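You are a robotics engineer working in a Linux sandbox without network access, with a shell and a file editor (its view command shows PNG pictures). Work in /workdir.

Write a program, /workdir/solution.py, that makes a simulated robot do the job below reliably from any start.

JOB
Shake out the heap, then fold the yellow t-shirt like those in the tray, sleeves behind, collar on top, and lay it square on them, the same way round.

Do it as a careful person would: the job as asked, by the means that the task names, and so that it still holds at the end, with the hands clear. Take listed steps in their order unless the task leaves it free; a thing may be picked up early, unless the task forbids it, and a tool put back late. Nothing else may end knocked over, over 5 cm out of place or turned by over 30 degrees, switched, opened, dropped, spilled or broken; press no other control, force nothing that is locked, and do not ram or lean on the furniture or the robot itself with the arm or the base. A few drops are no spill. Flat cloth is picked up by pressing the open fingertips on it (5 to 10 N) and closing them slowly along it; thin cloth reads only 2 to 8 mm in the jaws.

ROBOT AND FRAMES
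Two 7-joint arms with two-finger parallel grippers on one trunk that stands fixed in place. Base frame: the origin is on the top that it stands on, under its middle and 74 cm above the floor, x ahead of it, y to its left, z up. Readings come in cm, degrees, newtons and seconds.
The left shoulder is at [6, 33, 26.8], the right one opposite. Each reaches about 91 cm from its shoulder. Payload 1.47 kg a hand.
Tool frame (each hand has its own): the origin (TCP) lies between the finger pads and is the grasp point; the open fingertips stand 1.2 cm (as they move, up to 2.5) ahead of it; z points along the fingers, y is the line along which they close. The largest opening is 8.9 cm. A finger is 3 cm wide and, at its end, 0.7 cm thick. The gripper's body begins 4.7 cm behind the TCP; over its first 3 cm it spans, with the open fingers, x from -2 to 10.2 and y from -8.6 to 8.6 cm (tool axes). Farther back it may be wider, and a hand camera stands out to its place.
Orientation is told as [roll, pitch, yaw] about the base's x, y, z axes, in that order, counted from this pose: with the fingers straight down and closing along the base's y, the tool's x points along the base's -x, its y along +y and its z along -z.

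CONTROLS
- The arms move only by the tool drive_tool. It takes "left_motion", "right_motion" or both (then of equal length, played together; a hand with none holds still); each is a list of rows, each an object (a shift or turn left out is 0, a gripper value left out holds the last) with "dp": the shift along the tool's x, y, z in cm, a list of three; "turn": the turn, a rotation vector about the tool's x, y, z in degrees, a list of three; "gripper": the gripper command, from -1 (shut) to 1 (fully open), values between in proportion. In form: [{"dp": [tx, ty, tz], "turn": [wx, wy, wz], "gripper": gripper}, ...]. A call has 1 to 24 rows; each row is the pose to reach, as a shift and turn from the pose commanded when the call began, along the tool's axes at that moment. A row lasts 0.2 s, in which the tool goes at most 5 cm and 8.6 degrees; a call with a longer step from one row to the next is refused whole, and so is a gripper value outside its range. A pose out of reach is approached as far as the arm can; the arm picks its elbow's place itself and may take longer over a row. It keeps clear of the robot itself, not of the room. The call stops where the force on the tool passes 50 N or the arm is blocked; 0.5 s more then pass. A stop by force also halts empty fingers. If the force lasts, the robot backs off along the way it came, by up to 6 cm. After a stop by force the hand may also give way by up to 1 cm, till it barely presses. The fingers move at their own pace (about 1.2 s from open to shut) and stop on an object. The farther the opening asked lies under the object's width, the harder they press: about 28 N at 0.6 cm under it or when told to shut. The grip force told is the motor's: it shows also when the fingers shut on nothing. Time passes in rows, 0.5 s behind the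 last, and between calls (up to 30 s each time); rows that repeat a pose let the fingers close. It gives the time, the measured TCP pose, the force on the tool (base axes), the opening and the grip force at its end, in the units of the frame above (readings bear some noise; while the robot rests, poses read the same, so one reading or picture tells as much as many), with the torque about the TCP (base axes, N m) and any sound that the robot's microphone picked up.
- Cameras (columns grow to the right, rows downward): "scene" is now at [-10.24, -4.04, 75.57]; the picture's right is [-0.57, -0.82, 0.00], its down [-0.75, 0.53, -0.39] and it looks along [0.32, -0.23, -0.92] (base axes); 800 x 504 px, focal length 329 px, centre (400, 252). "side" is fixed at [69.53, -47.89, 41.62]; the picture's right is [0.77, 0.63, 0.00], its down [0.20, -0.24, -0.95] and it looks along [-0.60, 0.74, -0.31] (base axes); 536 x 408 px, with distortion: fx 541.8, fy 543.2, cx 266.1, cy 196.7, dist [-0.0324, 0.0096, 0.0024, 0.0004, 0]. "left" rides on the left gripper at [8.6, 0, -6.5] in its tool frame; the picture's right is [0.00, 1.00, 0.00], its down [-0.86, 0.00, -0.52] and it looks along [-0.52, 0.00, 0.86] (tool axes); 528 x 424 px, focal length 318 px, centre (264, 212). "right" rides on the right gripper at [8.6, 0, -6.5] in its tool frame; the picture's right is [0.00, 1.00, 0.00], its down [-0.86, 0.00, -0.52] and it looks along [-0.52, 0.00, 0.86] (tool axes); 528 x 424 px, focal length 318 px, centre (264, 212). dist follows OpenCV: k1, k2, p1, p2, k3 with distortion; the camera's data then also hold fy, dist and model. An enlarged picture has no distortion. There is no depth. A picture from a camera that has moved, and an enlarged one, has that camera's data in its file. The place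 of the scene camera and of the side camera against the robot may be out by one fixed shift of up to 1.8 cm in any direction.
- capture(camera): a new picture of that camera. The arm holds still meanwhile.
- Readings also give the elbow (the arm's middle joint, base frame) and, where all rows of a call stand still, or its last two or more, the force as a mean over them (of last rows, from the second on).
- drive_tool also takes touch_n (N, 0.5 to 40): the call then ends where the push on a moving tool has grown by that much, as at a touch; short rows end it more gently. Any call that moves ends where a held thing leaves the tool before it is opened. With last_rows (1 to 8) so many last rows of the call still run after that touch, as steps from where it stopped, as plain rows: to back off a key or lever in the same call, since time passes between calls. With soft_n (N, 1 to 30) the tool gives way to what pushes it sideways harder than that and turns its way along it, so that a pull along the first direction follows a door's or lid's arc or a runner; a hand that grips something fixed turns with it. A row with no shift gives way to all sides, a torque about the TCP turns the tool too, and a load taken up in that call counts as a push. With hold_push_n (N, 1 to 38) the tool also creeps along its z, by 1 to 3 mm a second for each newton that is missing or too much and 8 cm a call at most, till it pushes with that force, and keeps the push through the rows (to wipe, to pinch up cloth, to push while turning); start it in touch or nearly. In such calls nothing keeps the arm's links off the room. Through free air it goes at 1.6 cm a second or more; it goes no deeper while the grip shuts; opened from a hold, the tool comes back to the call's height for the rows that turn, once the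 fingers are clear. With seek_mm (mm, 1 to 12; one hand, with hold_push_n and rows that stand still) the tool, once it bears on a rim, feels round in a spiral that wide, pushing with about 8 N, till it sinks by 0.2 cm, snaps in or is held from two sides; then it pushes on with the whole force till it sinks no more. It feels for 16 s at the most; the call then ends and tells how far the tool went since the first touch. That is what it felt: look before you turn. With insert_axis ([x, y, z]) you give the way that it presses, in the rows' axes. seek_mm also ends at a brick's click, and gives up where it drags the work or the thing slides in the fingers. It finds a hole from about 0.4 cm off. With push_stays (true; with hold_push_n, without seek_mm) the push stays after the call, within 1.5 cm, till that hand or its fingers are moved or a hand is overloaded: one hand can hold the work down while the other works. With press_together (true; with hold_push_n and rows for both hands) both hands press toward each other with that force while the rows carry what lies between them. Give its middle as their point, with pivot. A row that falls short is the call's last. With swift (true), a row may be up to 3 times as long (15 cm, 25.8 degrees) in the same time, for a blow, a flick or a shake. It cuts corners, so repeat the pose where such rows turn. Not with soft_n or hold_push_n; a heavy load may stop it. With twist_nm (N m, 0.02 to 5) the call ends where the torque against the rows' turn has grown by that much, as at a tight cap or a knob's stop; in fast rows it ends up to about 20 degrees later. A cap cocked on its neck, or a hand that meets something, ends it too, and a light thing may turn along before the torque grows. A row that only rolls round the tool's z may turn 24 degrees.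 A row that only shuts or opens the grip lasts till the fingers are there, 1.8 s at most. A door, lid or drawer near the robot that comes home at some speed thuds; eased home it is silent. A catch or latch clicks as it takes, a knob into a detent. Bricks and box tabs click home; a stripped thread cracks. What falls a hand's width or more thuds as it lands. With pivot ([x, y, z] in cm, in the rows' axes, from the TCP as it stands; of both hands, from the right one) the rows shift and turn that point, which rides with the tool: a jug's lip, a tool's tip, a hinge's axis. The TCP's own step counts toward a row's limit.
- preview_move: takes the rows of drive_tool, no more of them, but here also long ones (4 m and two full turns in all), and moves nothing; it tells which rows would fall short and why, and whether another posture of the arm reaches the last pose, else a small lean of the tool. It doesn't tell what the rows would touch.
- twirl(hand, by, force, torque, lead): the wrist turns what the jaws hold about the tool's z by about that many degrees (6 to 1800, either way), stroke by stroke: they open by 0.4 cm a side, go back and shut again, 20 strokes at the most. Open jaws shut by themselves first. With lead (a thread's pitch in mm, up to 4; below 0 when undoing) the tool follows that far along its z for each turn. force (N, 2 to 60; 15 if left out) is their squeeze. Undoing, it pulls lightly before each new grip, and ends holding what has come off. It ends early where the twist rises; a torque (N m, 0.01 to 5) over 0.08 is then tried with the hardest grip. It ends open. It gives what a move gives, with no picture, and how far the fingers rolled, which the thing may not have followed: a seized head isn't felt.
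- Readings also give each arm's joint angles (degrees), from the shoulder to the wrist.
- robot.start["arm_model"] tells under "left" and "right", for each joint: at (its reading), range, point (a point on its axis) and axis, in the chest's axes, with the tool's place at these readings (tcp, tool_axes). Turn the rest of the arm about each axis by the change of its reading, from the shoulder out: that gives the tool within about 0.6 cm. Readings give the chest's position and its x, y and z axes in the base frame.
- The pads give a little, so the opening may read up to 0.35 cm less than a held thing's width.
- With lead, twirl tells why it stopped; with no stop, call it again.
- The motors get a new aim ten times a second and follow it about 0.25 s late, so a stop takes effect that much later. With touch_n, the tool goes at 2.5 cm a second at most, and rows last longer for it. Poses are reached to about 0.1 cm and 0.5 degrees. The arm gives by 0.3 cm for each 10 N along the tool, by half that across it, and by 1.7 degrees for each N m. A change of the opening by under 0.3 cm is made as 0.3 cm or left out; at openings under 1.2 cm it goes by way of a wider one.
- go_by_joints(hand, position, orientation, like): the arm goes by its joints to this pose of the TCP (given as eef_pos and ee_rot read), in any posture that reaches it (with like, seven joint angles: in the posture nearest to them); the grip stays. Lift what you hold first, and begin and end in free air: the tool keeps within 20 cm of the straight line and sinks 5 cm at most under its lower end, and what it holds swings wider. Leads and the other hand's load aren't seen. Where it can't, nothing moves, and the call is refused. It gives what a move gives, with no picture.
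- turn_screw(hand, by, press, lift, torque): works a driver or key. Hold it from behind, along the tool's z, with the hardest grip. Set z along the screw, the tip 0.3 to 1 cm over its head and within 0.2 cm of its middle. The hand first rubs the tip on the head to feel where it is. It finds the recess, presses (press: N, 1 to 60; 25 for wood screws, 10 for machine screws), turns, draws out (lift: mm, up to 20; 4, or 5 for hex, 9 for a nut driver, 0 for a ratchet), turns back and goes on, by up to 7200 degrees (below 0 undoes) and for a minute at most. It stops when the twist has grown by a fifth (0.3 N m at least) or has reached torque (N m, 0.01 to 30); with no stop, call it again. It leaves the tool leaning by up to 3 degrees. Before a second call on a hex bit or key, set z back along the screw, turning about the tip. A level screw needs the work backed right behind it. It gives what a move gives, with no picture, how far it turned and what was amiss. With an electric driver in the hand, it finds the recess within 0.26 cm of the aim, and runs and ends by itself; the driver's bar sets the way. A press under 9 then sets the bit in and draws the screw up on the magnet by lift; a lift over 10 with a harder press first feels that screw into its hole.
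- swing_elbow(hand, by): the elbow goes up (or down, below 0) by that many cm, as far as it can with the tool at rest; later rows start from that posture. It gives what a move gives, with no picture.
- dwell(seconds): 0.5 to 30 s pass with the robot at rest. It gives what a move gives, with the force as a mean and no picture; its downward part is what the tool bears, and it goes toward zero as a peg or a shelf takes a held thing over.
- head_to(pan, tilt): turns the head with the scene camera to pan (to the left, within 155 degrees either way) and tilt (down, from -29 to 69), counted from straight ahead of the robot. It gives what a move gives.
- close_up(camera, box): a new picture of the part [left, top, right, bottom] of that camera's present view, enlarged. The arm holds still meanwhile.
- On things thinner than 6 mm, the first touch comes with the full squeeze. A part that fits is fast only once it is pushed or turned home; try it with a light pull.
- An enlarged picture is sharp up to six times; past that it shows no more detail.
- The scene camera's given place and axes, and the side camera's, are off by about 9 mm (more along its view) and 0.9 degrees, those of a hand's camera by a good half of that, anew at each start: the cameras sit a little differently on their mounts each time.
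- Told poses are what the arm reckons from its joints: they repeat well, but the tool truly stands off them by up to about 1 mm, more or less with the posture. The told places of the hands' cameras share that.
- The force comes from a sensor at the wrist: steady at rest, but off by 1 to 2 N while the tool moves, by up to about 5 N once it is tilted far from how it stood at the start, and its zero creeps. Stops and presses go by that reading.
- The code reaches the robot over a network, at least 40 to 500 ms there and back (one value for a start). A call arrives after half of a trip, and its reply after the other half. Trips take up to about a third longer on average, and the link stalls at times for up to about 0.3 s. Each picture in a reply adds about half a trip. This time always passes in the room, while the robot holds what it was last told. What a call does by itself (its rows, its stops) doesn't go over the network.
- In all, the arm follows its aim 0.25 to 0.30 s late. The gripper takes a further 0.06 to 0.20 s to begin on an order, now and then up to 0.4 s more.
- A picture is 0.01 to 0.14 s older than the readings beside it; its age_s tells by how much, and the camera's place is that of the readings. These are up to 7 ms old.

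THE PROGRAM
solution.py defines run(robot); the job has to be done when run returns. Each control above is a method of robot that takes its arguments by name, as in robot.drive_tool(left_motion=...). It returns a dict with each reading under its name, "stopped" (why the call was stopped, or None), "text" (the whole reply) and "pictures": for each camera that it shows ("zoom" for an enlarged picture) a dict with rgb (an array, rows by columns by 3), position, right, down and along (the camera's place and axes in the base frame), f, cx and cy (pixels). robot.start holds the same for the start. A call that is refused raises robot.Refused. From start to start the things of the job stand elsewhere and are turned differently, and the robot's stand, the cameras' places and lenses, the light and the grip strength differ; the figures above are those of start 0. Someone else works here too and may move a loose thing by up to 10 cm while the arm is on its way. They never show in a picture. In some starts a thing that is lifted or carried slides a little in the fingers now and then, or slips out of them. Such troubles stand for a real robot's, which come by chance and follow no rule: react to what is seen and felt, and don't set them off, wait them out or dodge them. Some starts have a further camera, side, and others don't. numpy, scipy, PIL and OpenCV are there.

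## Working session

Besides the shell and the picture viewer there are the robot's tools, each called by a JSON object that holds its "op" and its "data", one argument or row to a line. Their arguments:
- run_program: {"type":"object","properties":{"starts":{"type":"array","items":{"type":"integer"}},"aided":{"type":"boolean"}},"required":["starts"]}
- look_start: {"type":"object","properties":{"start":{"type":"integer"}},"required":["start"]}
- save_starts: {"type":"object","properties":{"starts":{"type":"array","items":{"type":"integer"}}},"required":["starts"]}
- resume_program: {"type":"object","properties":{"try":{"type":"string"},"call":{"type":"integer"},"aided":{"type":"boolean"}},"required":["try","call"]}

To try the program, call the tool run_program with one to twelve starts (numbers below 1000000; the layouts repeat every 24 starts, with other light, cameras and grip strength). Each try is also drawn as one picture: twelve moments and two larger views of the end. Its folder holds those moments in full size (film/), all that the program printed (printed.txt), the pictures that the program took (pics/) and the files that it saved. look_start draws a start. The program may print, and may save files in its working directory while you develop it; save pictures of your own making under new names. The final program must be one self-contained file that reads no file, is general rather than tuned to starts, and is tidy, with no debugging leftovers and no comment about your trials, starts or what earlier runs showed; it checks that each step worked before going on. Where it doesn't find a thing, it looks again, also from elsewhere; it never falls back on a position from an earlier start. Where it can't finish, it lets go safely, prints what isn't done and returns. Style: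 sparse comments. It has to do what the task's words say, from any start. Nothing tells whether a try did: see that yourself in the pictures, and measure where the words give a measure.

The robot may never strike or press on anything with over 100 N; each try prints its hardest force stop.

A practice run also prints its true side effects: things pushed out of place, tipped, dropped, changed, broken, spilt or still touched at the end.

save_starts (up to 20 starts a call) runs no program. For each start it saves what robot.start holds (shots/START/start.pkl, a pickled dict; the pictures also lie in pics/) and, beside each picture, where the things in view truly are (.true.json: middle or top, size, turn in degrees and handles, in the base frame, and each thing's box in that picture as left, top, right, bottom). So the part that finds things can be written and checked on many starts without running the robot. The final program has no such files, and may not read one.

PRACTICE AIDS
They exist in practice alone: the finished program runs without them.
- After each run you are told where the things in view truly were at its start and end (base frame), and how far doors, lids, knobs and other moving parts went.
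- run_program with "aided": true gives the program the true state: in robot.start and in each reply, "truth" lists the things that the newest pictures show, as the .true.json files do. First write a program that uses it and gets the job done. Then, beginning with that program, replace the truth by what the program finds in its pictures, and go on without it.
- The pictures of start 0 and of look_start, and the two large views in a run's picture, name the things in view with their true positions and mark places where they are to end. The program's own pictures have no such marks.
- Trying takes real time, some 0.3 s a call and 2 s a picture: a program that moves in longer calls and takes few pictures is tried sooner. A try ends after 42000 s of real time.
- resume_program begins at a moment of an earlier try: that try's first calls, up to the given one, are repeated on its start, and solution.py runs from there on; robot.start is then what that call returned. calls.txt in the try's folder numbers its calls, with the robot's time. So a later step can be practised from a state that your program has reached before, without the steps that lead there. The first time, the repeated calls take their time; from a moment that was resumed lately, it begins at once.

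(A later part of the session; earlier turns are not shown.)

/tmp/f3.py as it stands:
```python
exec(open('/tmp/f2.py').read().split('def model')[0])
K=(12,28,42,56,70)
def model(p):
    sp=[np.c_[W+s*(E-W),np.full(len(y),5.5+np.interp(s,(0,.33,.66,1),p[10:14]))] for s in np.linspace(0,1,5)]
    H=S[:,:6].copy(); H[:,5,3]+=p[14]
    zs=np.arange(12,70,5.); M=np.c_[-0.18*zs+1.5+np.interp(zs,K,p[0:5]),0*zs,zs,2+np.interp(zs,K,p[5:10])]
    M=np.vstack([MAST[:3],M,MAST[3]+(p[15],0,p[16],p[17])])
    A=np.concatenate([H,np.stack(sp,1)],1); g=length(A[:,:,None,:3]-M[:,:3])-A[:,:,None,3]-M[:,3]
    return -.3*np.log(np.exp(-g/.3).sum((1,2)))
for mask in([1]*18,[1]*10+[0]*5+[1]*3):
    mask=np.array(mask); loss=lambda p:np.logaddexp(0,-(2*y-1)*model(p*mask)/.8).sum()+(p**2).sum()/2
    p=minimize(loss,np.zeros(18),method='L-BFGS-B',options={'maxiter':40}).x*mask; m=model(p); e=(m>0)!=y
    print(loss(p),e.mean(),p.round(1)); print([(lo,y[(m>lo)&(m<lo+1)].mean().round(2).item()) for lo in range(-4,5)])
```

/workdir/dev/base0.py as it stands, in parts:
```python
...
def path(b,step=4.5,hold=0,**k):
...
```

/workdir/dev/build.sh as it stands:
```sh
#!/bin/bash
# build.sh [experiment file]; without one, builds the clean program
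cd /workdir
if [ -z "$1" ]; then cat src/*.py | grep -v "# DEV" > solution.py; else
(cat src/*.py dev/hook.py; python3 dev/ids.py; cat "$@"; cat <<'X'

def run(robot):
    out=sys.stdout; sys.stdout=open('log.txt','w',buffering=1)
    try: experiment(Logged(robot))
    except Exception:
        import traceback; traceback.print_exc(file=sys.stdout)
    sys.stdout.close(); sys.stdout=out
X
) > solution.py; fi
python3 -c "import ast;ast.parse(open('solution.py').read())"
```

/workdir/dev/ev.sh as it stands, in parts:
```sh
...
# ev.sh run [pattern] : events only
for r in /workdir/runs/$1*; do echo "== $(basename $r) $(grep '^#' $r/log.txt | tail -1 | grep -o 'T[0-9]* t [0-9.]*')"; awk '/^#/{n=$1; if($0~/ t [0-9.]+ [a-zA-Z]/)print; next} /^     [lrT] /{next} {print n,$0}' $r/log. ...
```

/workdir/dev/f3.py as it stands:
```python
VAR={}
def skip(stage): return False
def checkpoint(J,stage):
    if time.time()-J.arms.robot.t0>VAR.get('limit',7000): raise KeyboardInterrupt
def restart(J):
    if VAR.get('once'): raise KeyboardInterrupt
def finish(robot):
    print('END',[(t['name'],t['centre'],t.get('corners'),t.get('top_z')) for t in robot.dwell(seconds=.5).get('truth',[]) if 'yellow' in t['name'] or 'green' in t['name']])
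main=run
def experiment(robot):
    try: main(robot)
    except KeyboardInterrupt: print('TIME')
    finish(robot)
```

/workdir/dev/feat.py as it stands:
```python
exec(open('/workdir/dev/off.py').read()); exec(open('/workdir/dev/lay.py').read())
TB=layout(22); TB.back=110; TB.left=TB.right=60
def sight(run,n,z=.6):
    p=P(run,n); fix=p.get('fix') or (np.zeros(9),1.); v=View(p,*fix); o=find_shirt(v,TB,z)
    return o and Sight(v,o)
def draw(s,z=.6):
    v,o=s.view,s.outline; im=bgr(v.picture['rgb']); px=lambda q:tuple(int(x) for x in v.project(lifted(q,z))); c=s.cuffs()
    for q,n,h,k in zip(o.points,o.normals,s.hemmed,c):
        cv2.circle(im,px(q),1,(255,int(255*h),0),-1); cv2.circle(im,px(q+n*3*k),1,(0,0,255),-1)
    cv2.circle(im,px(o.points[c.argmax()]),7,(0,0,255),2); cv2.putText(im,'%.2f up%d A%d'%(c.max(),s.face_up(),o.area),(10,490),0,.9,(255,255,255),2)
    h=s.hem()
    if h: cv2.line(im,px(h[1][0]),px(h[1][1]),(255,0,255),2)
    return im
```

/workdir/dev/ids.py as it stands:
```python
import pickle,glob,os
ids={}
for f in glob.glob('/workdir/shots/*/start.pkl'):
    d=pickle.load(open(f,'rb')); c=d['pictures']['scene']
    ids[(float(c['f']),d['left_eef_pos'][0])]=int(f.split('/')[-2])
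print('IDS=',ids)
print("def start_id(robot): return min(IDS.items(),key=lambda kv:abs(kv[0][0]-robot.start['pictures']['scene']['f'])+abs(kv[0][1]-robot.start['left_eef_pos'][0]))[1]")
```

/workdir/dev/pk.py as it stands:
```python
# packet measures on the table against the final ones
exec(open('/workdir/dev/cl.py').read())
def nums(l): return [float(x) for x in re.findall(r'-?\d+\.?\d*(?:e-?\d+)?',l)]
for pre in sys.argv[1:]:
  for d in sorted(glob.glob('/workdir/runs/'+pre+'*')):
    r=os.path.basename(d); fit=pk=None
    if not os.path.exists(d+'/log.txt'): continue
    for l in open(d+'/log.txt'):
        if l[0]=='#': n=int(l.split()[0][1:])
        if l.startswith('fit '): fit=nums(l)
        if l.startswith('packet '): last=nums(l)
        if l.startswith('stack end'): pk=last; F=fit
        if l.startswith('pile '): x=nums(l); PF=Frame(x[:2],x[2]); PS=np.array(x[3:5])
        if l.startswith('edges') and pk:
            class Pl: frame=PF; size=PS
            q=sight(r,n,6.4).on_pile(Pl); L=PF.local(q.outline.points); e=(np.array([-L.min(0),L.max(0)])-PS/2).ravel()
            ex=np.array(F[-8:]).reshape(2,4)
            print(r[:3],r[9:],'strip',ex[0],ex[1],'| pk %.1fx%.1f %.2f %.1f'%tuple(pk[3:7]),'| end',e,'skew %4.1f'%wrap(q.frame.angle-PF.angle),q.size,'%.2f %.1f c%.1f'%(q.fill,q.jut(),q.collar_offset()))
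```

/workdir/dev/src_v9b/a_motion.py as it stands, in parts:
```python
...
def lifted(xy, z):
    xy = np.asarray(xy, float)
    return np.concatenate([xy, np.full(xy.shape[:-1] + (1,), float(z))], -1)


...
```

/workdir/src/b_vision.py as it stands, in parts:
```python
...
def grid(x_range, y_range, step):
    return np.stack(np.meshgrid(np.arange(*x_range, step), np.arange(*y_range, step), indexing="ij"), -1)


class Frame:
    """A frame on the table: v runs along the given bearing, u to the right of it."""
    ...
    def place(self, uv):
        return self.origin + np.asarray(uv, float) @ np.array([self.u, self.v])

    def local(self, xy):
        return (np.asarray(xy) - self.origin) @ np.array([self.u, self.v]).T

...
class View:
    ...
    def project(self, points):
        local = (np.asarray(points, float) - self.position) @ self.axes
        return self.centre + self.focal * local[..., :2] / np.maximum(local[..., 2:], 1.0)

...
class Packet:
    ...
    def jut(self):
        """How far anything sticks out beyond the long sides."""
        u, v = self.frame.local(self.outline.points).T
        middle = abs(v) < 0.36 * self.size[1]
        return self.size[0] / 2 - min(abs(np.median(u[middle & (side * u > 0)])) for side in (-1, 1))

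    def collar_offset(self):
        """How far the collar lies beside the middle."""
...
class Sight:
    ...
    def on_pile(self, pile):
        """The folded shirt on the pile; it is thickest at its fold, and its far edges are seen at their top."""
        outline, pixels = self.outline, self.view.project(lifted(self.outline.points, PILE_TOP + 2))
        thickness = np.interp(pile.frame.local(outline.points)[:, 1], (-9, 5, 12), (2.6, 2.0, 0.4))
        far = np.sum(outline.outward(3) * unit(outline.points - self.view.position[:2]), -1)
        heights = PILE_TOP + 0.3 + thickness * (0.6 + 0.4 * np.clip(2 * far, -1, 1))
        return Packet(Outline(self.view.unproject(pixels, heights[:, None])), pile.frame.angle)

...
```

```bash
cd /workdir && dev/build.sh dev/f3.py dev/_v.py && tail -c 600 solution.py
```

```text
nce'): raise KeyboardInterrupt
def finish(robot):
    print('END',[(t['name'],t['centre'],t.get('corners'),t.get('top_z')) for t in robot.dwell(seconds=.5).get('truth',[]) if 'yellow' in t['name'] or 'green' in t['name']])
main=run
def experiment(robot):
    try: main(robot)
    except KeyboardInterrupt: print('TIME')
    finish(robot)
VAR.update(limit=7500)

def run(robot):
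    out=sys.stdout; sys.stdout=open('log.txt','w',buffering=1)
    try: experiment(Logged(robot))
    except Exception:
        import traceback; traceback.print_exc(file=sys.stdout)
    sys.stdout.close(); sys.stdout=out
```

{"op": "run_program", "data": {
  "starts": [598,622,646,579,585,594,596,576,577,578,580,581],
  "aided": true
}}

```text
start 598: the program ran to its end; ended at 817 s after 543 calls; force stops 0; side effects: none; picture: runs/053_start598/film.png
truly, at the start (base frame, cm): yellow t-shirt middle [59.1, -20.7, 3.2], its own corners (two of the hem, then the upper outer ends) [[59.5, -28.6, 0.1], [58.6, -21.4, 0.1], [68.9, -15.8, 0.1], [51.4, -26.2, 0.1]], the middle of its top edge [61.3, -12.3, 0.5], 20% lying open; folded green t-shirt middle [31.4, -22.1, 3.6], turned 14.0 degrees; folded blue t-shirt middle [30.5, -22.2, 1.5], turned 11.0 degrees; clothes tray middle [31.2, -22.4, 1.3], turned -78.0 degrees
truly, at the end (base frame, cm): yellow t-shirt middle [30.5, -22.9, 6.0], its own corners (two of the hem, then the upper outer ends) [[23.3, -16.6, 4.8], [32.4, -13.9, 5.0], [29.3, -20.6, 5.4], [23.7, -20.7, 6.3]], the middle of its top edge [27.8, -11.2, 4.6], 28% lying open; folded green t-shirt middle [31.4, -22.1, 3.6], turned 14.0 degrees; folded blue t-shirt middle [30.5, -22.2, 1.5], turned 11.0 degrees; clothes tray middle [31.2, -22.4, 1.3], turned -78.0 degrees

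start 622: the program ran to its end; ended at 275 s after 194 calls; force stops 0; side effects: none; picture: runs/053_start622/film.png
truly, at the start (base frame, cm): yellow t-shirt middle [59.1, -20.7, 3.2], its own corners (two of the hem, then the upper outer ends) [[59.5, -28.6, 0.1], [58.6, -21.4, 0.1], [68.9, -15.8, 0.1], [51.4, -26.2, 0.1]], the middle of its top edge [61.3, -12.3, 0.5], 20% lying open; folded green t-shirt middle [31.4, -22.1, 3.6], turned 14.0 degrees; folded blue t-shirt middle [30.5, -22.2, 1.5], turned 11.0 degrees; clothes tray middle [31.2, -22.4, 1.3], turned -78.0 degrees
truly, at the end (base frame, cm): yellow t-shirt middle [31.0, -24.1, 6.1], its own corners (two of the hem, then the upper outer ends) [[24.1, -17.6, 5.4], [33.0, -16.7, 5.2], [27.9, -21.0, 5.2], [24.1, -22.1, 6.1]], the middle of its top edge [29.1, -12.5, 5.1], 28% lying open; folded green t-shirt middle [31.4, -22.1, 3.6], turned 14.0 degrees; folded blue t-shirt middle [30.5, -22.2, 1.5], turned 11.0 degrees; clothes tray middle [31.2, -22.4, 1.3], turned -78.0 degrees

start 646: the program ran to its end; ended at 341 s after 215 calls; force stops 0; side effects: none; picture: runs/053_start646/film.png
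truly, at the start (base frame, cm): yellow t-shirt middle [59.1, -20.7, 3.2], its own corners (two of the hem, then the upper outer ends) [[59.5, -28.6, 0.1], [58.6, -21.4, 0.1], [68.9, -15.8, 0.1], [51.4, -26.2, 0.1]], the middle of its top edge [61.3, -12.3, 0.5], 20% lying open; folded green t-shirt middle [31.4, -22.1, 3.6], turned 14.0 degrees; folded blue t-shirt middle [30.5, -22.2, 1.5], turned 11.0 degrees; clothes tray middle [31.2, -22.4, 1.3], turned -78.0 degrees
truly, at the end (base frame, cm): yellow t-shirt middle [31.0, -23.7, 6.0], its own corners (two of the hem, then the upper outer ends) [[25.3, -16.0, 4.9], [32.7, -15.4, 5.3], [30.5, -22.5, 5.4], [26.4, -22.4, 5.7]], the middle of its top edge [27.5, -11.2, 4.7], 28% lying open; folded green t-shirt middle [31.4, -22.1, 3.6], turned 14.0 degrees; folded blue t-shirt middle [30.5, -22.2, 1.5], turned 11.0 degrees; clothes tray middle [31.2, -22.4, 1.3], turned -78.0 degrees

start 579: the program ran to its end; ended at 630 s after 460 calls; force stops 0; side effects: none; picture: runs/053_start579/film.png
truly, at the start (base frame, cm): yellow t-shirt middle [40.7, 9.1, 3.2], its own corners (two of the hem, then the upper outer ends) [[48.6, 9.6, 0.1], [41.4, 8.7, 0.1], [35.8, 18.9, 0.1], [46.2, 1.4, 0.1]], the middle of its top edge [32.3, 11.3, 0.5], 20% lying open; folded green t-shirt middle [45.3, -28.7, 3.6], turned 66.0 degrees; folded blue t-shirt middle [45.5, -29.6, 1.5], turned 63.0 degrees; clothes tray middle [45.4, -29.1, 1.3], turned -25.0 degrees
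truly, at the end (base frame, cm): yellow t-shirt middle [45.3, -33.6, 5.9], its own corners (two of the hem, then the upper outer ends) [[35.8, -34.7, 5.2], [39.8, -28.4, 6.4], [42.0, -31.9, 5.2], [41.8, -34.8, 5.4]], the middle of its top edge [33.6, -31.0, 4.8], 29% lying open; folded green t-shirt middle [44.4, -33.0, 3.6], turned 70.0 degrees; folded blue t-shirt middle [44.6, -33.6, 1.5], turned 68.0 degrees; clothes tray middle [44.6, -33.4, 1.3], turned -21.0 degrees

start 585: the program ran to its end; ended at 376 s after 237 calls; force stops 0; side effects: none; picture: runs/053_start585/film.png
truly, at the start (base frame, cm): yellow t-shirt middle [50.7, 9.1, 3.2], its own corners (two of the hem, then the upper outer ends) [[58.6, 9.6, 0.1], [51.4, 8.7, 0.1], [45.8, 18.9, 0.1], [56.2, 1.4, 0.1]], the middle of its top edge [42.3, 11.3, 0.5], 20% lying open; folded green t-shirt middle [54.1, -27.3, 3.6], turned 65.0 degrees; folded blue t-shirt middle [54.3, -28.2, 1.5], turned 63.0 degrees; clothes tray middle [54.3, -27.7, 1.3], turned -26.0 degrees
truly, at the end (base frame, cm): yellow t-shirt middle [54.9, -27.9, 6.1], its own corners (two of the hem, then the upper outer ends) [[45.5, -27.8, 5.0], [48.9, -20.9, 5.3], [52.6, -29.0, 5.7], [50.0, -31.7, 6.9]], the middle of its top edge [44.3, -23.7, 4.8], 27% lying open; folded green t-shirt middle [54.1, -27.3, 3.6], turned 65.0 degrees; folded blue t-shirt middle [54.3, -28.2, 1.5], turned 63.0 degrees; clothes tray middle [54.3, -27.7, 1.3], turned -26.0 degrees

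start 594: the program ran to its end; ended at 462 s after 332 calls; force stops 0; side effects: none; picture: runs/053_start594/film.png
truly, at the start (base frame, cm): yellow t-shirt middle [40.7, 9.1, 3.2], its own corners (two of the hem, then the upper outer ends) [[48.6, 9.6, 0.1], [41.4, 8.7, 0.1], [35.8, 18.9, 0.1], [46.2, 1.4, 0.1]], the middle of its top edge [32.3, 11.3, 0.5], 20% lying open
truly, at the end (base frame, cm): yellow t-shirt middle [44.9, -32.7, 5.9], its own corners (two of the hem, then the upper outer ends) [[36.3, -35.6, 5.0], [37.8, -26.9, 5.0], [41.8, -29.3, 5.3], [42.4, -37.6, 5.5]], the middle of its top edge [32.6, -31.2, 4.7], 29% lying open; folded green t-shirt middle [43.8, -33.1, 3.6], turned 80.0 degrees; folded blue t-shirt middle [44.0, -32.9, 1.5], turned 78.0 degrees; clothes tray middle [44.0, -33.4, 1.3], turned -11.0 degrees

start 596: the program ran to its end; ended at 210 s after 160 calls; force stops 0; side effects: none; picture: runs/053_start596/film.png
truly, at the start (base frame, cm): yellow t-shirt middle [41.3, 10.9, 3.2], its own corners (two of the hem, then the upper outer ends) [[33.4, 10.5, 0.1], [40.6, 11.4, 0.1], [46.2, 1.1, 0.1], [35.8, 18.6, 0.1]], the middle of its top edge [49.7, 8.7, 0.5], 21% lying open; folded green t-shirt middle [40.1, -29.8, 3.6], turned 111.0 degrees
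truly, at the end (base frame, cm): yellow t-shirt middle [40.3, -29.8, 5.9], its own corners (two of the hem, then the upper outer ends) [[35.5, -38.2, 5.1], [30.4, -27.9, 5.2], [37.1, -31.5, 5.2], [39.2, -36.2, 5.9]], the middle of its top edge [29.0, -33.9, 4.4], 31% lying open; folded green t-shirt middle [40.1, -29.8, 3.6], turned 111.0 degrees; folded blue t-shirt middle [40.3, -30.2, 1.5], turned 109.0 degrees; clothes tray middle [40.4, -30.0, 1.3], turned 20.0 degrees

start 576: the program ran to its end; ended at 321 s after 207 calls; force stops 0; side effects: none; picture: runs/053_start576/film.png
truly, at the start (base frame, cm): yellow t-shirt middle [9.1, -15.7, 3.2], its own corners (two of the hem, then the upper outer ends) [[9.5, -23.6, 0.1], [8.6, -16.4, 0.1], [18.9, -10.8, 0.1], [1.4, -21.2, 0.1]], the middle of its top edge [11.3, -7.3, 0.5], 20% lying open
truly, at the end (base frame, cm): yellow t-shirt middle [-31.2, -21.9, 6.0], its own corners (two of the hem, then the upper outer ends) [[-32.7, -13.6, 5.1], [-25.0, -14.9, 5.1], [-27.4, -21.0, 5.9], [-32.0, -17.5, 5.2]], the middle of its top edge [-27.3, -10.6, 4.9], 29% lying open; folded green t-shirt middle [-31.1, -20.8, 3.6], turned -18.0 degrees; clothes tray middle [-31.4, -21.0, 1.3], turned -110.0 degrees

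start 577: the program ran to its end; ended at 300 s after 205 calls; force stops 0; side effects: none; picture: runs/053_start577/film.png
truly, at the start (base frame, cm): yellow t-shirt middle [14.1, -15.7, 3.2], its own corners (two of the hem, then the upper outer ends) [[14.5, -23.6, 0.1], [13.6, -16.4, 0.1], [23.9, -10.8, 0.1], [6.4, -21.2, 0.1]], the middle of its top edge [16.3, -7.3, 0.5], 20% lying open
truly, at the end (base frame, cm): yellow t-shirt middle [-20.2, -24.2, 6.0], its own corners (two of the hem, then the upper outer ends) [[-24.8, -17.5, 5.3], [-16.6, -14.9, 5.0], [-15.2, -20.3, 6.5], [-22.2, -22.5, 5.8]], the middle of its top edge [-22.2, -12.2, 4.8], 29% lying open; folded green t-shirt middle [-21.3, -22.2, 3.6], turned 9.0 degrees; folded blue t-shirt middle [-22.2, -22.2, 1.5], turned 6.0 degrees; clothes tray middle [-21.5, -22.5, 1.3], turned -82.0 degrees

start 578: the program ran to its end; ended at 341 s after 206 calls; force stops 0; side effects: none; picture: runs/053_start578/film.png
truly, at the start (base frame, cm): yellow t-shirt middle [14.1, -15.7, 3.2], its own corners (two of the hem, then the upper outer ends) [[14.5, -23.6, 0.1], [13.6, -16.4, 0.1], [23.9, -10.8, 0.1], [6.4, -21.2, 0.1]], the middle of its top edge [16.3, -7.3, 0.5], 20% lying open
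truly, at the end (base frame, cm): yellow t-shirt middle [-23.4, -22.6, 5.9], its own corners (two of the hem, then the upper outer ends) [[-30.0, -17.0, 5.1], [-22.8, -12.7, 5.1], [-19.6, -17.9, 5.6], [-23.9, -18.6, 5.1]], the middle of its top edge [-28.8, -12.2, 4.8], 29% lying open; folded green t-shirt middle [-24.1, -21.2, 3.6], turned 25.0 degrees; folded blue t-shirt middle [-24.2, -21.5, 1.5], turned 22.0 degrees; clothes tray middle [-24.3, -21.6, 1.3], turned -66.0 degrees

start 580: the program ran to its end; ended at 364 s after 205 calls; force stops 0; side effects: none; picture: runs/053_start580/film.png
truly, at the start (base frame, cm): yellow t-shirt middle [14.1, -15.7, 3.2], its own corners (two of the hem, then the upper outer ends) [[14.5, -23.6, 0.1], [13.6, -16.4, 0.1], [23.9, -10.8, 0.1], [6.4, -21.2, 0.1]], the middle of its top edge [16.3, -7.3, 0.5], 20% lying open
truly, at the end (base frame, cm): yellow t-shirt middle [-22.9, -19.4, 6.1], its own corners (two of the hem, then the upper outer ends) [[-30.7, -13.8, 5.2], [-25.3, -10.3, 5.3], [-23.8, -14.4, 6.0], [-23.9, -18.6, 5.2]], the middle of its top edge [-28.0, -9.8, 4.8], 25% lying open; folded green t-shirt middle [-23.9, -16.9, 3.6], turned 24.0 degrees; folded blue t-shirt middle [-24.1, -17.1, 1.5], turned 22.0 degrees; clothes tray middle [-24.1, -17.2, 1.3], turned -67.0 degrees

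start 581: the program ran to its end; ended at 514 s after 284 calls; force stops 0; side effects: none; picture: runs/053_start581/film.png
truly, at the start (base frame, cm): yellow t-shirt middle [14.1, -15.7, 3.2], its own corners (two of the hem, then the upper outer ends) [[14.5, -23.6, 0.1], [13.6, -16.4, 0.1], [23.9, -10.8, 0.1], [6.4, -21.2, 0.1]], the middle of its top edge [16.3, -7.3, 0.5], 20% lying open
truly, at the end (base frame, cm): yellow t-shirt middle [-25.5, -25.2, 5.9], its own corners (two of the hem, then the upper outer ends) [[-29.5, -16.4, 4.8], [-20.8, -15.1, 5.5], [-24.2, -22.8, 5.8], [-23.6, -21.3, 5.2]], the middle of its top edge [-26.8, -14.1, 4.8], 27% lying open; folded green t-shirt middle [-25.6, -23.4, 3.6], turned 5.0 degrees; folded blue t-shirt middle [-26.2, -23.4, 1.5], turned 3.0 degrees; clothes tray middle [-25.9, -23.7, 1.3], turned -86.0 degrees
```

```bash
cd /workdir && python3 dev/pk.py 053 | head -60; for s in 598 622 646 579 585 594 596 576 577 578 580 581; do echo "== $s"; grep "^STAGE\|Starting\|REJ\|Trying\|^TIME\|The shirt\|Letting" runs/053_start$s/log.txt | sed 's/STAGE //' | uniq -c | awk '{printf "%s; ", $0}' | tr -s ' ' | cut -c1-900; echo; done
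```

```text
053 576 strip [8.3 8.7 9.1 9.2] [8.5 9.5 9.3 9.4] | pk 19.1x21.5 0.92 0.3 | end [-0.6 -0.1  0.7  0.5] skew -1.8 [19.  23.5] 0.89 0.3 c0.5
053 577 strip [7.7 8.8 9.  9.1] [ 9.4 10.1 10.2 10.1] | pk 19.7x21.5 0.92 0.6 | end [-0.3  0.6  1.4  0.2] skew -3.6 [19.1 24.2] 0.86 0.4 c0.8
053 578 strip [7.7 8.5 8.7 8.8] [ 8.9  9.6 10.5 10.5] | pk 19.5x21.9 0.91 0.2 | end [ 0.7 -0.2 -0.1  0.5] skew  1.9 [19.6 23. ] 0.86 0.7 c0.8
053 579 strip [9.4 9.6 9.5 9.4] [8.7 9.  8.9 9.6] | pk 19.0x22.0 0.91 0.2 | end [-0.6 -0.3  0.2  0.3] skew  0.2 [18.8 22.8] 0.86 0.5 c2.5
053 579 strip [ 9.1  9.8 10.3 10.4] [8.8 8.9 8.8 9.1] | pk 19.8x21.8 0.91 0.2 | end [0.6 0.5 0.1 0.5] skew  2.5 [19.9 23.3] 0.84 0.8 c1.0
053 580 strip [8.3 8.4 8.5 8.5] [ 8.3  8.9  9.2 10.1] | pk 18.9x21.3 0.91 0.3 | end [ 0.9  1.3 -0.7 -1.9] skew  6.2 [18.8 21.3] 0.86 1.1 c0.8
053 581 strip [8.4 9.  9.  9.1] [8.7 9.4 9.5 9.9] | pk 19.3x21.4 0.94 0.1 | end [ 0.8 -0.1 -0.1 -0.8] skew  2.1 [19.5 21.7] 0.90 0.5 c0.2
053 585 strip [8.1 8.8 9.  9. ] [ 8.9  9.4  9.3 10. ] | pk 19.0x22.2 0.92 0.3 | end [ 0.2 -0.8 -0.5  0.2] skew  2.6 [18.5 22.2] 0.87 0.5 c0.0
053 594 strip [8.9 9.6 9.8 9.8] [ 9.4  9.3  9.  10. ] | pk 19.9x22.0 0.92 0.2 | end [ 0.2 -1.2  0.7  1.4] skew  0.8 [20.5 23.3] 0.72 1.2 c0.2
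053 594 strip [8.7 9.1 9.  9. ] [9.2 9.1 9.1 9.2] | pk 19.0x22.3 0.92 0.1 | end [-0.6 -0.1  0.1  0.9] skew  2.6 [19.1 23.2] 0.88 0.5 c0.2
053 596 strip [ 9.9 10.6 10.6 10.6] [8.7 9.  9.  9.1] | pk 20.0x22.3 0.92 0.2 | end [ 0.1 -0.7 -0.4  1. ] skew  2.0 [19.9 23.2] 0.89 0.7 c0.8
053 598 strip [8.4 9.3 9.7 9.7] [8.7 9.  9.  9.5] | pk 19.2x22.1 0.91 0.3 | end [ 0.3  0.1 -0.6 -0.4] skew  1.7 [18.8 22.7] 0.85 1.4 c0.8
053 598 strip [ 8.4  9.3 10.  10. ] [8.8 9.1 8.9 8.9] | pk 19.2x22.3 0.90 0.3 | end [ 1.  -0.9 -1.2  0.6] skew  0.9 [18.6 22.7] 0.90 0.5 c0.2
053 622 strip [ 8.2  8.5  9.8 10. ] [8.2 8.6 8.4 8.9] | pk 19.1x21.4 0.93 0.4 | end [ 0.6  0.5 -0.   0.3] skew -1.0 [19.5 23.6] 0.82 1.1 c0.5
053 646 strip [8.8 9.5 9.7 9.7] [8.5 9.4 9.6 9.6] | pk 19.6x22.2 0.90 0.2 | end [-0.1  0.2 -0.8  0.4] skew  0.7 [17.8 23.7] 0.90 0.6 c0.2
== 598
 1 survey; 6 shake_out; 1 fold_sides; 1 Trying again: the cloth is not in the fingers.; 1 fold_sides; 1 Trying again: the cloth is out of reach.; 1 fold_sides; 1 Trying again: the cloth is out of reach.; 1 fold_sides; 1 Trying again: the cloth is out of reach.; 1 fold_sides; 1 Trying again: the cloth is out of reach.; 1 fold_sides; 1 Trying again: the cloth is out of reach.; 1 fold_sides; 1 Trying again: the cloth is out of reach.; 1 fold_sides; 1 Trying again: the cloth is out of reach.; 1 Starting over: a step failed again and again.; 1 clear_pile; 2 shake_out; 3 fold_sides; 2 fold_in_half; 1 stack; 1 pat_down; 1 inspect; 1 Starting over: the shirt does not lie square on the pile.; 2 clear_pile; 3 shake_out; 1 Trying again: the cloth is out of reach.; 5 shake_out; 3 fold_sides; 2 fold_in_half; 1 stack; 1 pat_down; 1 inspect; 1 The shirt is folded and lies on the pile.; 

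== 622
 1 survey; 4 shake_out; 3 fold_sides; 2 fold_in_half; 1 stack; 1 pat_down; 1 inspect; 1 The shirt is folded and lies on the pile.; 

== 646
 1 survey; 4 shake_out; 3 fold_sides; 2 fold_in_half; 1 stack; 1 pat_down; 1 inspect; 1 The shirt is folded and lies on the pile.; 

== 579
 1 survey; 2 shake_out; 1 Trying again: the tray has been moved.; 2 shake_out; 3 fold_sides; 2 fold_in_half; 1 stack; 1 pat_down; 1 inspect; 1 Starting over: the shirt does not lie square on the pile.; 2 clear_pile; 1 shake_out; 1 Trying again: the cloth is out of reach.; 4 shake_out; 1 Trying again: the cloth is out of reach.; 4 shake_out; 3 fold_sides; 2 fold_in_half; 1 stack; 1 pat_down; 1 inspect; 1 The shirt is folded and lies on the pile.; 

== 585
 1 survey; 7 shake_out; 3 fold_sides; 2 fold_in_half; 1 stack; 1 pat_down; 1 inspect; 1 The shirt is folded and lies on the pile.; 

== 594
 1 survey; 3 shake_out; 3 fold_sides; 2 fold_in_half; 1 stack; 1 pat_down; 1 inspect; 1 Starting over: the shirt does not lie square on the pile.; 1 clear_pile; 1 Trying again: stopped in row 9 (right hand): the held thing left the tool; the commanded pose is now the measured one.; 2 clear_pile; 3 shake_out; 3 fold_sides; 2 fold_in_half; 1 stack; 1 pat_down; 1 inspect; 1 The shirt is folded and lies on the pile.; 

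== 596
 1 survey; 3 shake_out; 3 fold_sides; 2 fold_in_half; 1 stack; 1 pat_down; 1 inspect; 1 The shirt is folded and lies on the pile.; 

== 576
 1 survey; 3 shake_out; 4 fold_sides; 2 fold_in_half; 1 stack; 1 pat_down; 1 inspect; 1 The shirt is folded and lies on the pile.; 

== 577
 1 survey; 3 shake_out; 4 fold_sides; 2 fold_in_half; 1 stack; 1 pat_down; 1 inspect; 1 The shirt is folded and lies on the pile.; 

== 578
 1 survey; 3 shake_out; 4 fold_sides; 2 fold_in_half; 1 stack; 1 pat_down; 1 inspect; 1 The shirt is folded and lies on the pile.; 

== 580
 1 survey; 3 shake_out; 4 fold_sides; 2 fold_in_half; 1 stack; 1 pat_down; 1 inspect; 1 The shirt is folded and lies on the pile.; 

== 581
 1 survey; 7 shake_out; 4 fold_sides; 2 fold_in_half; 1 stack; 1 pat_down; 1 inspect; 1 The shirt is folded and lies on the pile.; 
```

```bash
cd /workdir && cat dev/end.py | head -60; ls runs/053_start579 | head; for s in 598 622 646 579 585 594 596 576 577 578 580 581; do echo -n "$s "; grep -o "T[0-9]* t [0-9.]*" runs/053_start$s/log.txt | tail -1; done
```

```text
# end.py RUNPREFIX : rectified end views of clean runs
exec(open('/workdir/dev/feat.py').read())
import json,re
np.set_printoptions(precision=1,suppress=True)
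def load(f):
    d={k:np.array(v) if isinstance(v,list) else v for k,v in json.load(open(f[:-4]+'.json')).items()}; d['rgb']=cv2.imread(f)[...,::-1]; return d
ims=[]
for pre in sys.argv[1:]:
  for d in sorted(glob.glob('/workdir/runs/'+pre+'*'),key=lambda x:int(x.split('start')[1])):
    r=os.path.basename(d); fs=sorted(glob.glob(d+'/pics/*.png'),key=lambda f:int(os.path.basename(f).split('_')[0]))
    sc=[f for f in fs if 'scene' in f and os.path.exists(f[:-4]+'.json')]
    H=Head(None); H.wide=load([f for f in sc if abs(load(f)['right'][1]+1)<.01 and abs(load(f)['along'][2]+.883)<.01][0]); H.balance_white()
    zs=[f for f in fs if 'zoom' in f]; pile=None
    for f in zs[::-1]:
        pile=find_pile(H.view(load(f)),PILE_TOP)
        if pile: break
    pile.size+=1
    last=zs[-1] if int(os.path.basename(zs[-1]).split('_')[0])>=int(os.path.basename(fs[-1]).split('_')[0]) else [f for f in sc if load(f)['along'][1]<0 and load(f)['along'][0]<0][-1]
    v=H.view(load(last)); o=find_shirt(v,TB,PILE_TOP+2); q=Sight(v,o).on_pile(pile); L=pile.frame.local(q.outline.points)
    print(r,'edges',(np.array([-L.min(0),L.max(0)])-pile.size/2).ravel(),'skew %.1f'%wrap(q.frame.angle-pile.frame.angle),'size',q.size,'pile',pile.size,'fill %.2f jut %.1f'%(q.fill,q.jut()))
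    g=pile.frame.place(grid((-16,16),(-17,17),0.08)[:,::-1].transpose(1,0,2)); px=v.project(lifted(g,6.2)).astype(np.float32)
    im=cv2.remap(np.ascontiguousarray(v.picture['rgb'][...,::-1]),px[...,0],px[...,1],1); w,h=pile.size/.16; cx,cy=200,212
    cv2.rectangle(im,(int(cx-w),int(cy-h)),(int(cx+w),int(cy+h)),(255,0,0),1); cv2.putText(im,r[9:]+' %.1f %.2f'%(q.jut(),q.fill),(2,16),0,.6,(255,255,255),2); ims.append(im)
while len(ims)%4: ims.append(ims[0]*0)
cv2.imwrite('/workdir/view/a.jpg',np.vstack([np.hstack(ims[i:i+4]) for i in range(0,len(ims),4)]))
calls.txt
film
film.png
log.txt
p003.pkl
p004.pkl
p005.pkl
p007.pkl
p008.pkl
p009.pkl
598 T5130 t 816.8
622 T2131 t 275.0
646 T2560 t 341.3
579 T4091 t 630.2
585 T2566 t 376.3
594 T3081 t 462.2
596 T1508 t 210.1
576 T1952 t 321.2
577 T1902 t 299.7
578 T2085 t 341.4
580 T2152 t 364.0
581 T3082 t 513.9
```

```bash
cd /workdir && grep -n "^STAGE\|Trying\|^side\|^fit\|^drawn\|^flat\|Starting\|^widths\|^short\|^corner\|^take" runs/053_start598/log.txt | sed -n 1,90p | cut -c1-260
```

```text
1:STAGE survey
35:STAGE shake_out
44:take margin 2.7543888521310933 {'r': array([ 69.1, -12.7,   3.1, -41.3,   2.6,   3. ,   4.3])}
57:widths [0.16]
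69:take margin 4.163588229490344 {'l': array([  30.7,   19.9,    3. , -101.8,   -5.7,   -7.8,    4.3])}
82:widths [0.36]
120:STAGE shake_out
129:take margin 1.674956225354073 {'l': array([ 59.5,  -8.1,   3.1, -26.2,  -1.8,  -3.6,   4.3])}
142:widths [0.32]
154:take margin 9.815492082088076 {'r': array([53.5, -4.7,  3.1, 26.2,  1.8, -3.6,  4.3])}
168:widths [0.4]
208:STAGE shake_out
217:take margin 1.674956225354073 {'l': array([60.1, -7. ,  3. ,  3.9, -8.7, -4.6,  4.3])}
230:widths [0.4]
243:STAGE shake_out
252:take margin 1.674956225354073 {'l': array([57.2, -5.3,  3.1, 35.6,  2.3, -3.3,  4.3])}
265:widths [0.32]
277:take margin 6.707591471730306 {'r': array([ 51.9, -10.7,   3.1, -30.6,  -2. ,  -3.4,   4.3])}
291:widths [0.32]
324:take margin 7.334654980583359 {'r': array([ 39.8,   8.6,   3.1, -15. ,  -1. ,  -3.9,   4.3])}
337:widths [0.4]
375:STAGE shake_out
381:take margin 1.5159696349257672 {'l': array([40. , 30.9,  3. , 83. , -2.9,  9.4,  4.3]), 'r': array([36.3,  4.4,  3.1, 83. , -4. ,  0.5,  4.3])}
398:widths [0.29, 0.32]
419:STAGE shake_out
423:flat [30.3 22.8] -11.137779690334554 0.34238920038496795 1.1609829543979928 [18.954248211111455, 23.47045526012645] False
424:STAGE fold_sides
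428:fit [30.3 22.7] -10.509840116423922 0.2938338508448087 0.5679772505822753 [[16.0, 16.5, 18.7, 18.8], [16.0, 16.1, 23.6, 23.8]]
430:take margin 3.7742117447997003 {'r': array([ 56.6,  -6.4,   3.1, -23.7,  -1.6,  -3.7,   3.8]), 'l': array([ 30.8,   6. ,   3.1, -10.5,  -0.7,  -3.9,   4.1])}
447:widths [0.29, 0.07]
448:side 1 ['right', 'left'] 9.334030827666659 [21.7 31.7] [ 6.6 33. ]
453:Trying again: the cloth is not in the fingers.
465:STAGE fold_sides
469:fit [28.7 12.9] -7.71414486098876 0.5333285552835128 1.139101608161574 [[16.1, 16.3, 23.0, 24.1], [16.0, 19.4, 25.4, 25.6]]
470:Trying again: the cloth is out of reach.
471:STAGE fold_sides
475:fit [28.7 12.8] -8.017167830342427 0.528243488982212 1.0450997590118034 [[16.1, 16.4, 23.4, 24.3], [16.0, 19.3, 25.1, 25.4]]
476:Trying again: the cloth is out of reach.
477:STAGE fold_sides
481:fit [28.7 12.9] -7.836311561880422 0.5289714154012984 1.1276343676191403 [[16.1, 16.3, 23.1, 24.1], [16.0, 19.3, 25.3, 25.5]]
482:Trying again: the cloth is out of reach.
483:STAGE fold_sides
487:fit [28.8 12.8] -7.6915896840501405 0.5265286772280019 1.1978185148301035 [[16.1, 16.3, 23.1, 24.1], [16.0, 19.4, 25.4, 25.6]]
488:Trying again: the cloth is out of reach.
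489:STAGE fold_sides
493:fit [28.7 12.8] -7.719760141391036 0.5319152434655869 1.155557736559501 [[16.1, 16.3, 23.0, 24.1], [16.0, 19.4, 25.3, 25.6]]
494:Trying again: the cloth is out of reach.
495:STAGE fold_sides
499:fit [28.7 12.8] -7.762039585100851 0.5324321063218276 1.150216998179715 [[16.1, 16.3, 23.0, 24.1], [16.0, 19.3, 25.3, 25.5]]
500:Trying again: the cloth is out of reach.
501:STAGE fold_sides
505:fit [28.7 12.8] -7.720383308809964 0.5335216594725858 1.1730899906942538 [[16.1, 16.3, 23.0, 24.1], [16.0, 19.4, 25.3, 25.6]]
506:Trying again: the cloth is out of reach.
507:Starting over: a step failed again and again.
508:STAGE clear_pile
512:STAGE shake_out
518:take margin 1.5097182717760447 {'l': array([31.6, 25.3,  3. , 78.8, -5.6, -7.9,  4.3]), 'r': array([26.6, -0.3,  3.1, 78.8, -3.9,  0.8,  4.3])}
534:widths [0.29, 0.32]
555:STAGE shake_out
559:flat [30.  22.7] -10.662078237911144 0.2566296538590674 0.8687604130600789 [19.41416486386504, 18.300074750510845] False
560:STAGE fold_sides
564:fit [30.  22.7] -10.516852382689898 0.16710073876768206 0.4461439170984118 [[16.0, 16.4, 19.4, 19.4], [16.2, 16.4, 19.5, 18.5]]
566:take margin 5.509350743914479 {'r': array([56.9, -1.8,  3.1, -3. , -0.2, -4. ,  3.8]), 'l': array([ 30.5,   5.9,   3.1, -10.5,  -0.7,  -3.9,   4.1])}
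583:widths [0.36, 0.36]
584:side 1 ['right', 'left'] 9.305211463157223 [17.  30.8] [11.1 32.3]
592:drawn [9.9 1.1] 0.5323286887597227 True
606:STAGE fold_sides
610:fit [29.2 12.8] -9.005129329834524 0.23650542085547194 0.8522442260702605 [[15.9, 16.0, 23.7, 24.0], [8.5, 9.0, 9.2, 9.7]]
612:take margin 1.9009265899658203 {'l': array([64.2, 31.6,  3.1,  7.7, -0.5,  4. ,  3.8]), 'r': array([34.9, 28.4,  3. , -9. , -8.2,  5.3,  4.1])}
629:widths [0.23, 0.29]
630:side -1 ['left', 'right'] 0.0 [-22.   32.4] [ 2.6 32.3]
645:STAGE fold_sides
649:fit [29.  13.3] -9.982880212644938 0.17847388773357667 0.7670346495460741 [[8.2, 9.3, 9.9, 9.9], [9.1, 9.1, 9.0, 9.4]]
650:STAGE fold_in_half
655:fit [28.5 13. ] -9.28545635958659 0.22016613196507873 0.8799291480194554 [[8.4, 9.3, 9.7, 9.7], [8.7, 9.0, 9.0, 9.5]]
657:take margin 2.1331970155792086 {'l': array([29.3, 18.8,  3. , 80.7, -9.1, -5.9,  4.8]), 'r': array([ 27.6,   6.6,   3. , -99.3,   0.8,  -6.6,   4.8])}
674:widths [0.4, 0.32]
689:STAGE fold_in_half
694:STAGE stack
703:take margin 1.85554781515102 {'l': array([53.4, 17.1,  2.8, 79. , -4.5, 18.9,  6.2]), 'r': array([50.5,  2.3,  2.9, 79. , -9.5, -7.1,  6.2])}
720:widths [0.76, 0.79]
735:STAGE pat_down
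777:STAGE inspect
784:Starting over: the shirt does not lie square on the pile.
785:STAGE clear_pile
790:take margin 2.8948662190759364 {'r': array([ 31.7, -24.3,   8. ,  14.7,   0. ,   0. ,   5.7])}
801:widths [1.12]
814:STAGE clear_pile
818:STAGE shake_out
827:take margin 1.674956225354073 {'l': array([ 51.2, -16.5,   3.1, -37.5,  -2.4,  -3.2,   4.3])}
```

```bash
cd /workdir && cat dev/pk.py | head -40; cat dev/so.py | head -30
```

```text
# packet measures on the table against the final ones
exec(open('/workdir/dev/cl.py').read())
def nums(l): return [float(x) for x in re.findall(r'-?\d+\.?\d*(?:e-?\d+)?',l)]
for pre in sys.argv[1:]:
  for d in sorted(glob.glob('/workdir/runs/'+pre+'*')):
    r=os.path.basename(d); fit=pk=None
    if not os.path.exists(d+'/log.txt'): continue
    for l in open(d+'/log.txt'):
        if l[0]=='#': n=int(l.split()[0][1:])
        if l.startswith('fit '): fit=nums(l)
        if l.startswith('packet '): last=nums(l)
        if l.startswith('stack end'): pk=last; F=fit
        if l.startswith('pile '): x=nums(l); PF=Frame(x[:2],x[2]); PS=np.array(x[3:5])
        if l.startswith('edges') and pk:
            class Pl: frame=PF; size=PS
            q=sight(r,n,6.4).on_pile(Pl); L=PF.local(q.outline.points); e=(np.array([-L.min(0),L.max(0)])-PS/2).ravel()
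            ex=np.array(F[-8:]).reshape(2,4)
            print(r[:3],r[9:],'strip',ex[0],ex[1],'| pk %.1fx%.1f %.2f %.1f'%tuple(pk[3:7]),'| end',e,'skew %4.1f'%wrap(q.frame.angle-PF.angle),q.size,'%.2f %.1f c%.1f'%(q.fill,q.jut(),q.collar_offset()))
# sights of the shake-out after the nth 'Starting over', with the chosen cuffs
exec(open('/workdir/dev/cl.py').read())
def nums(l): return [float(x) for x in re.findall(r'-?\d+\.?\d*(?:e-?\d+)?',l)]
ims=[];lab=[]
for a in sys.argv[3:]:
    r,sl=(a.split(':')+['None'])[:2]; on='forced' not in open('/workdir/runs/'+r+'/log.txt').read(); I=[]; st=''
    for l in open('/workdir/runs/'+r+'/log.txt'):
        if l[0]=='#': n=int(l.split()[0][1:])
        if 'forced' in l: on=True
        if l.startswith('STAGE'): st=l.split()[1]; new='*'
        if not on or st not in('shake_out','clear_pile'): continue
        if l.startswith('SEE'):
            s=sight(r,n); I.append([draw(s) if s else bgr(P(r,n)['rgb']),f'{r[9:]} {n}{new}',s]); new=''
        if l.startswith('cuff') and I[-1][2]:
            x=nums(l); I[-1][1]+=' %s%.2f'%(l[5],x[0]); cv2.circle(I[-1][0],tuple(int(q) for q in I[-1][2].view.project(lifted(x[1:3],.6))),14,(0,255,0) if l[5]=='l' else (255,255,0),3)
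        if l.startswith('span'): I[-1][1]+=' S%.0f'%nums(l)[0]
    for i,l,_ in I[eval('slice(%s)'%sl)]: ims.append(i); lab.append(l)
mont(ims,'/workdir/view/a.jpg',int(sys.argv[1]),int(sys.argv[2]),lab); print(len(ims))
```

View /workdir/runs/053_start598/film.png

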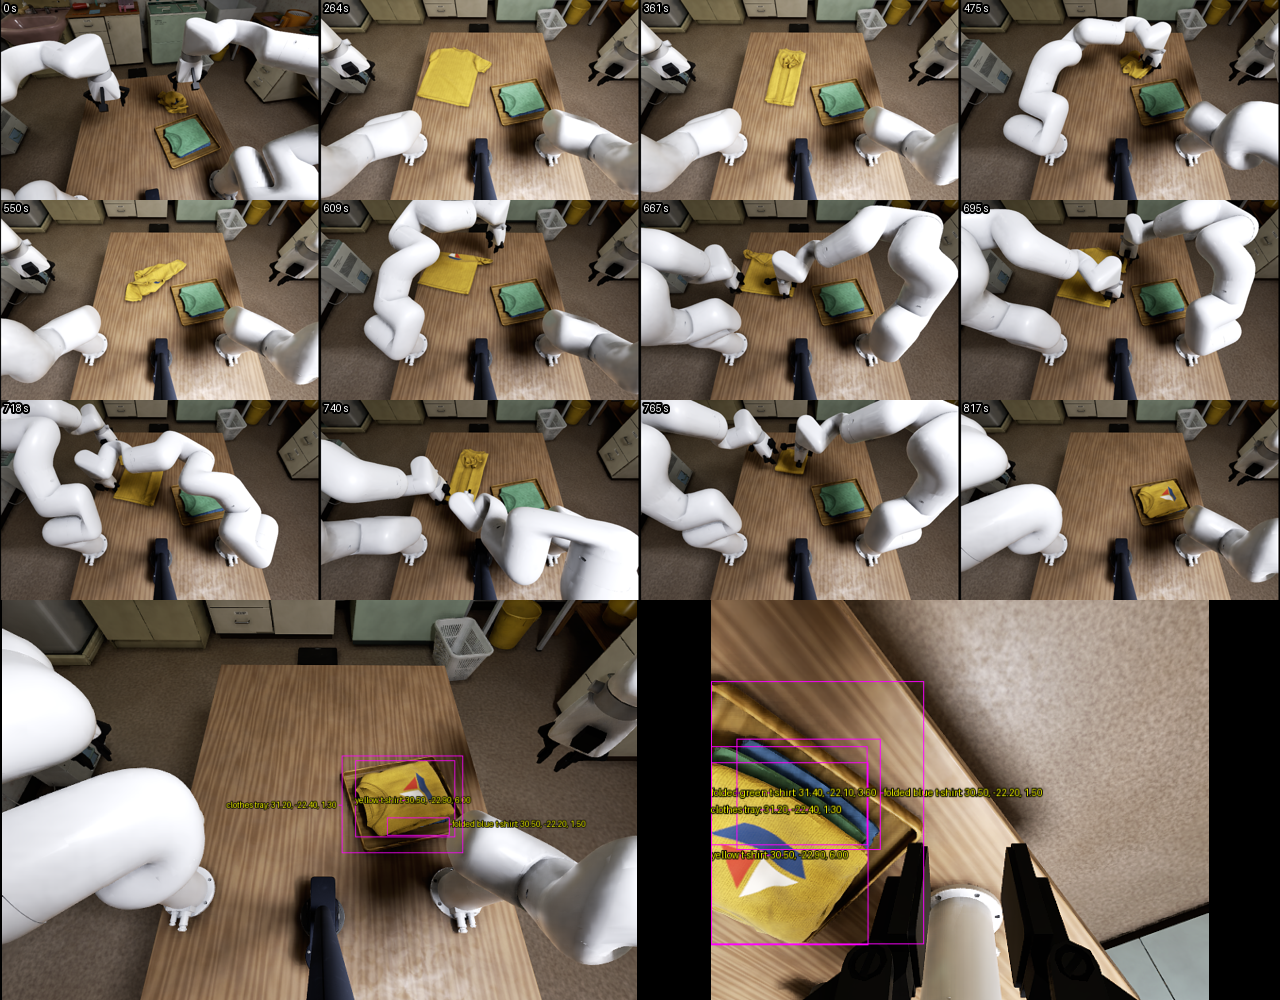

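```bash
cd /workdir && cat > dev/iv.py <<'E'
# rectified inspection views of dev runs
exec(open('/workdir/dev/cl.py').read())
def nums(l): return [float(x) for x in re.findall(r'-?\d+\.?\d*(?:e-?\d+)?',l)]
ims=[]
for pre in sys.argv[1:]:
  for d in sorted(glob.glob('/workdir/runs/'+pre+'*')):
    r=os.path.basename(d)
    for l in open(d+'/log.txt'):
        if l[0]=='#': n=int(l.split()[0][1:])
        if l.startswith('pile '): x=nums(l); PF=Frame(x[:2],x[2]); PS=np.array(x[3:5])
        if l.startswith('edges'):
            class Pl: frame=PF; size=PS
            s=sight(r,n,6.4); q=s.on_pile(Pl); v=s.view
            g=PF.place(grid((-16,16),(-17,17),0.08)[:,::-1].transpose(1,0,2)); px=v.project(lifted(g,6.2)).astype(np.float32)
            im=cv2.remap(np.ascontiguousarray(v.picture['rgb'][...,::-1]),px[...,0],px[...,1],1); w,h=PS/.16; cx,cy=200,212
            cv2.rectangle(im,(int(cx-w),int(cy-h)),(int(cx+w),int(cy+h)),(255,0,0),1)
            L=PF.local(q.outline.points); cv2.polylines(im,[np.c_[200+L[:,0]/.08,212-L[:,1]/.08].astype(np.int32)],True,(255,0,255),1)
            cv2.putText(im,r[9:]+' j%.1f f%.2f c%.1f'%(q.jut(),q.fill,q.collar_offset()),(2,16),0,.6,(255,255,255),2); ims.append(im)
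while len(ims)%4: ims.append(ims[0]*0)
cv2.imwrite('/workdir/view/a.jpg',np.vstack([np.hstack(ims[i:i+4]) for i in range(0,len(ims),4)]))
E
python3 dev/iv.py 053 >/dev/null; ls -la view/a.jpg
```

```text
-rw-r--r-- 1 agent agent 1018238 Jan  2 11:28 view/a.jpg
```

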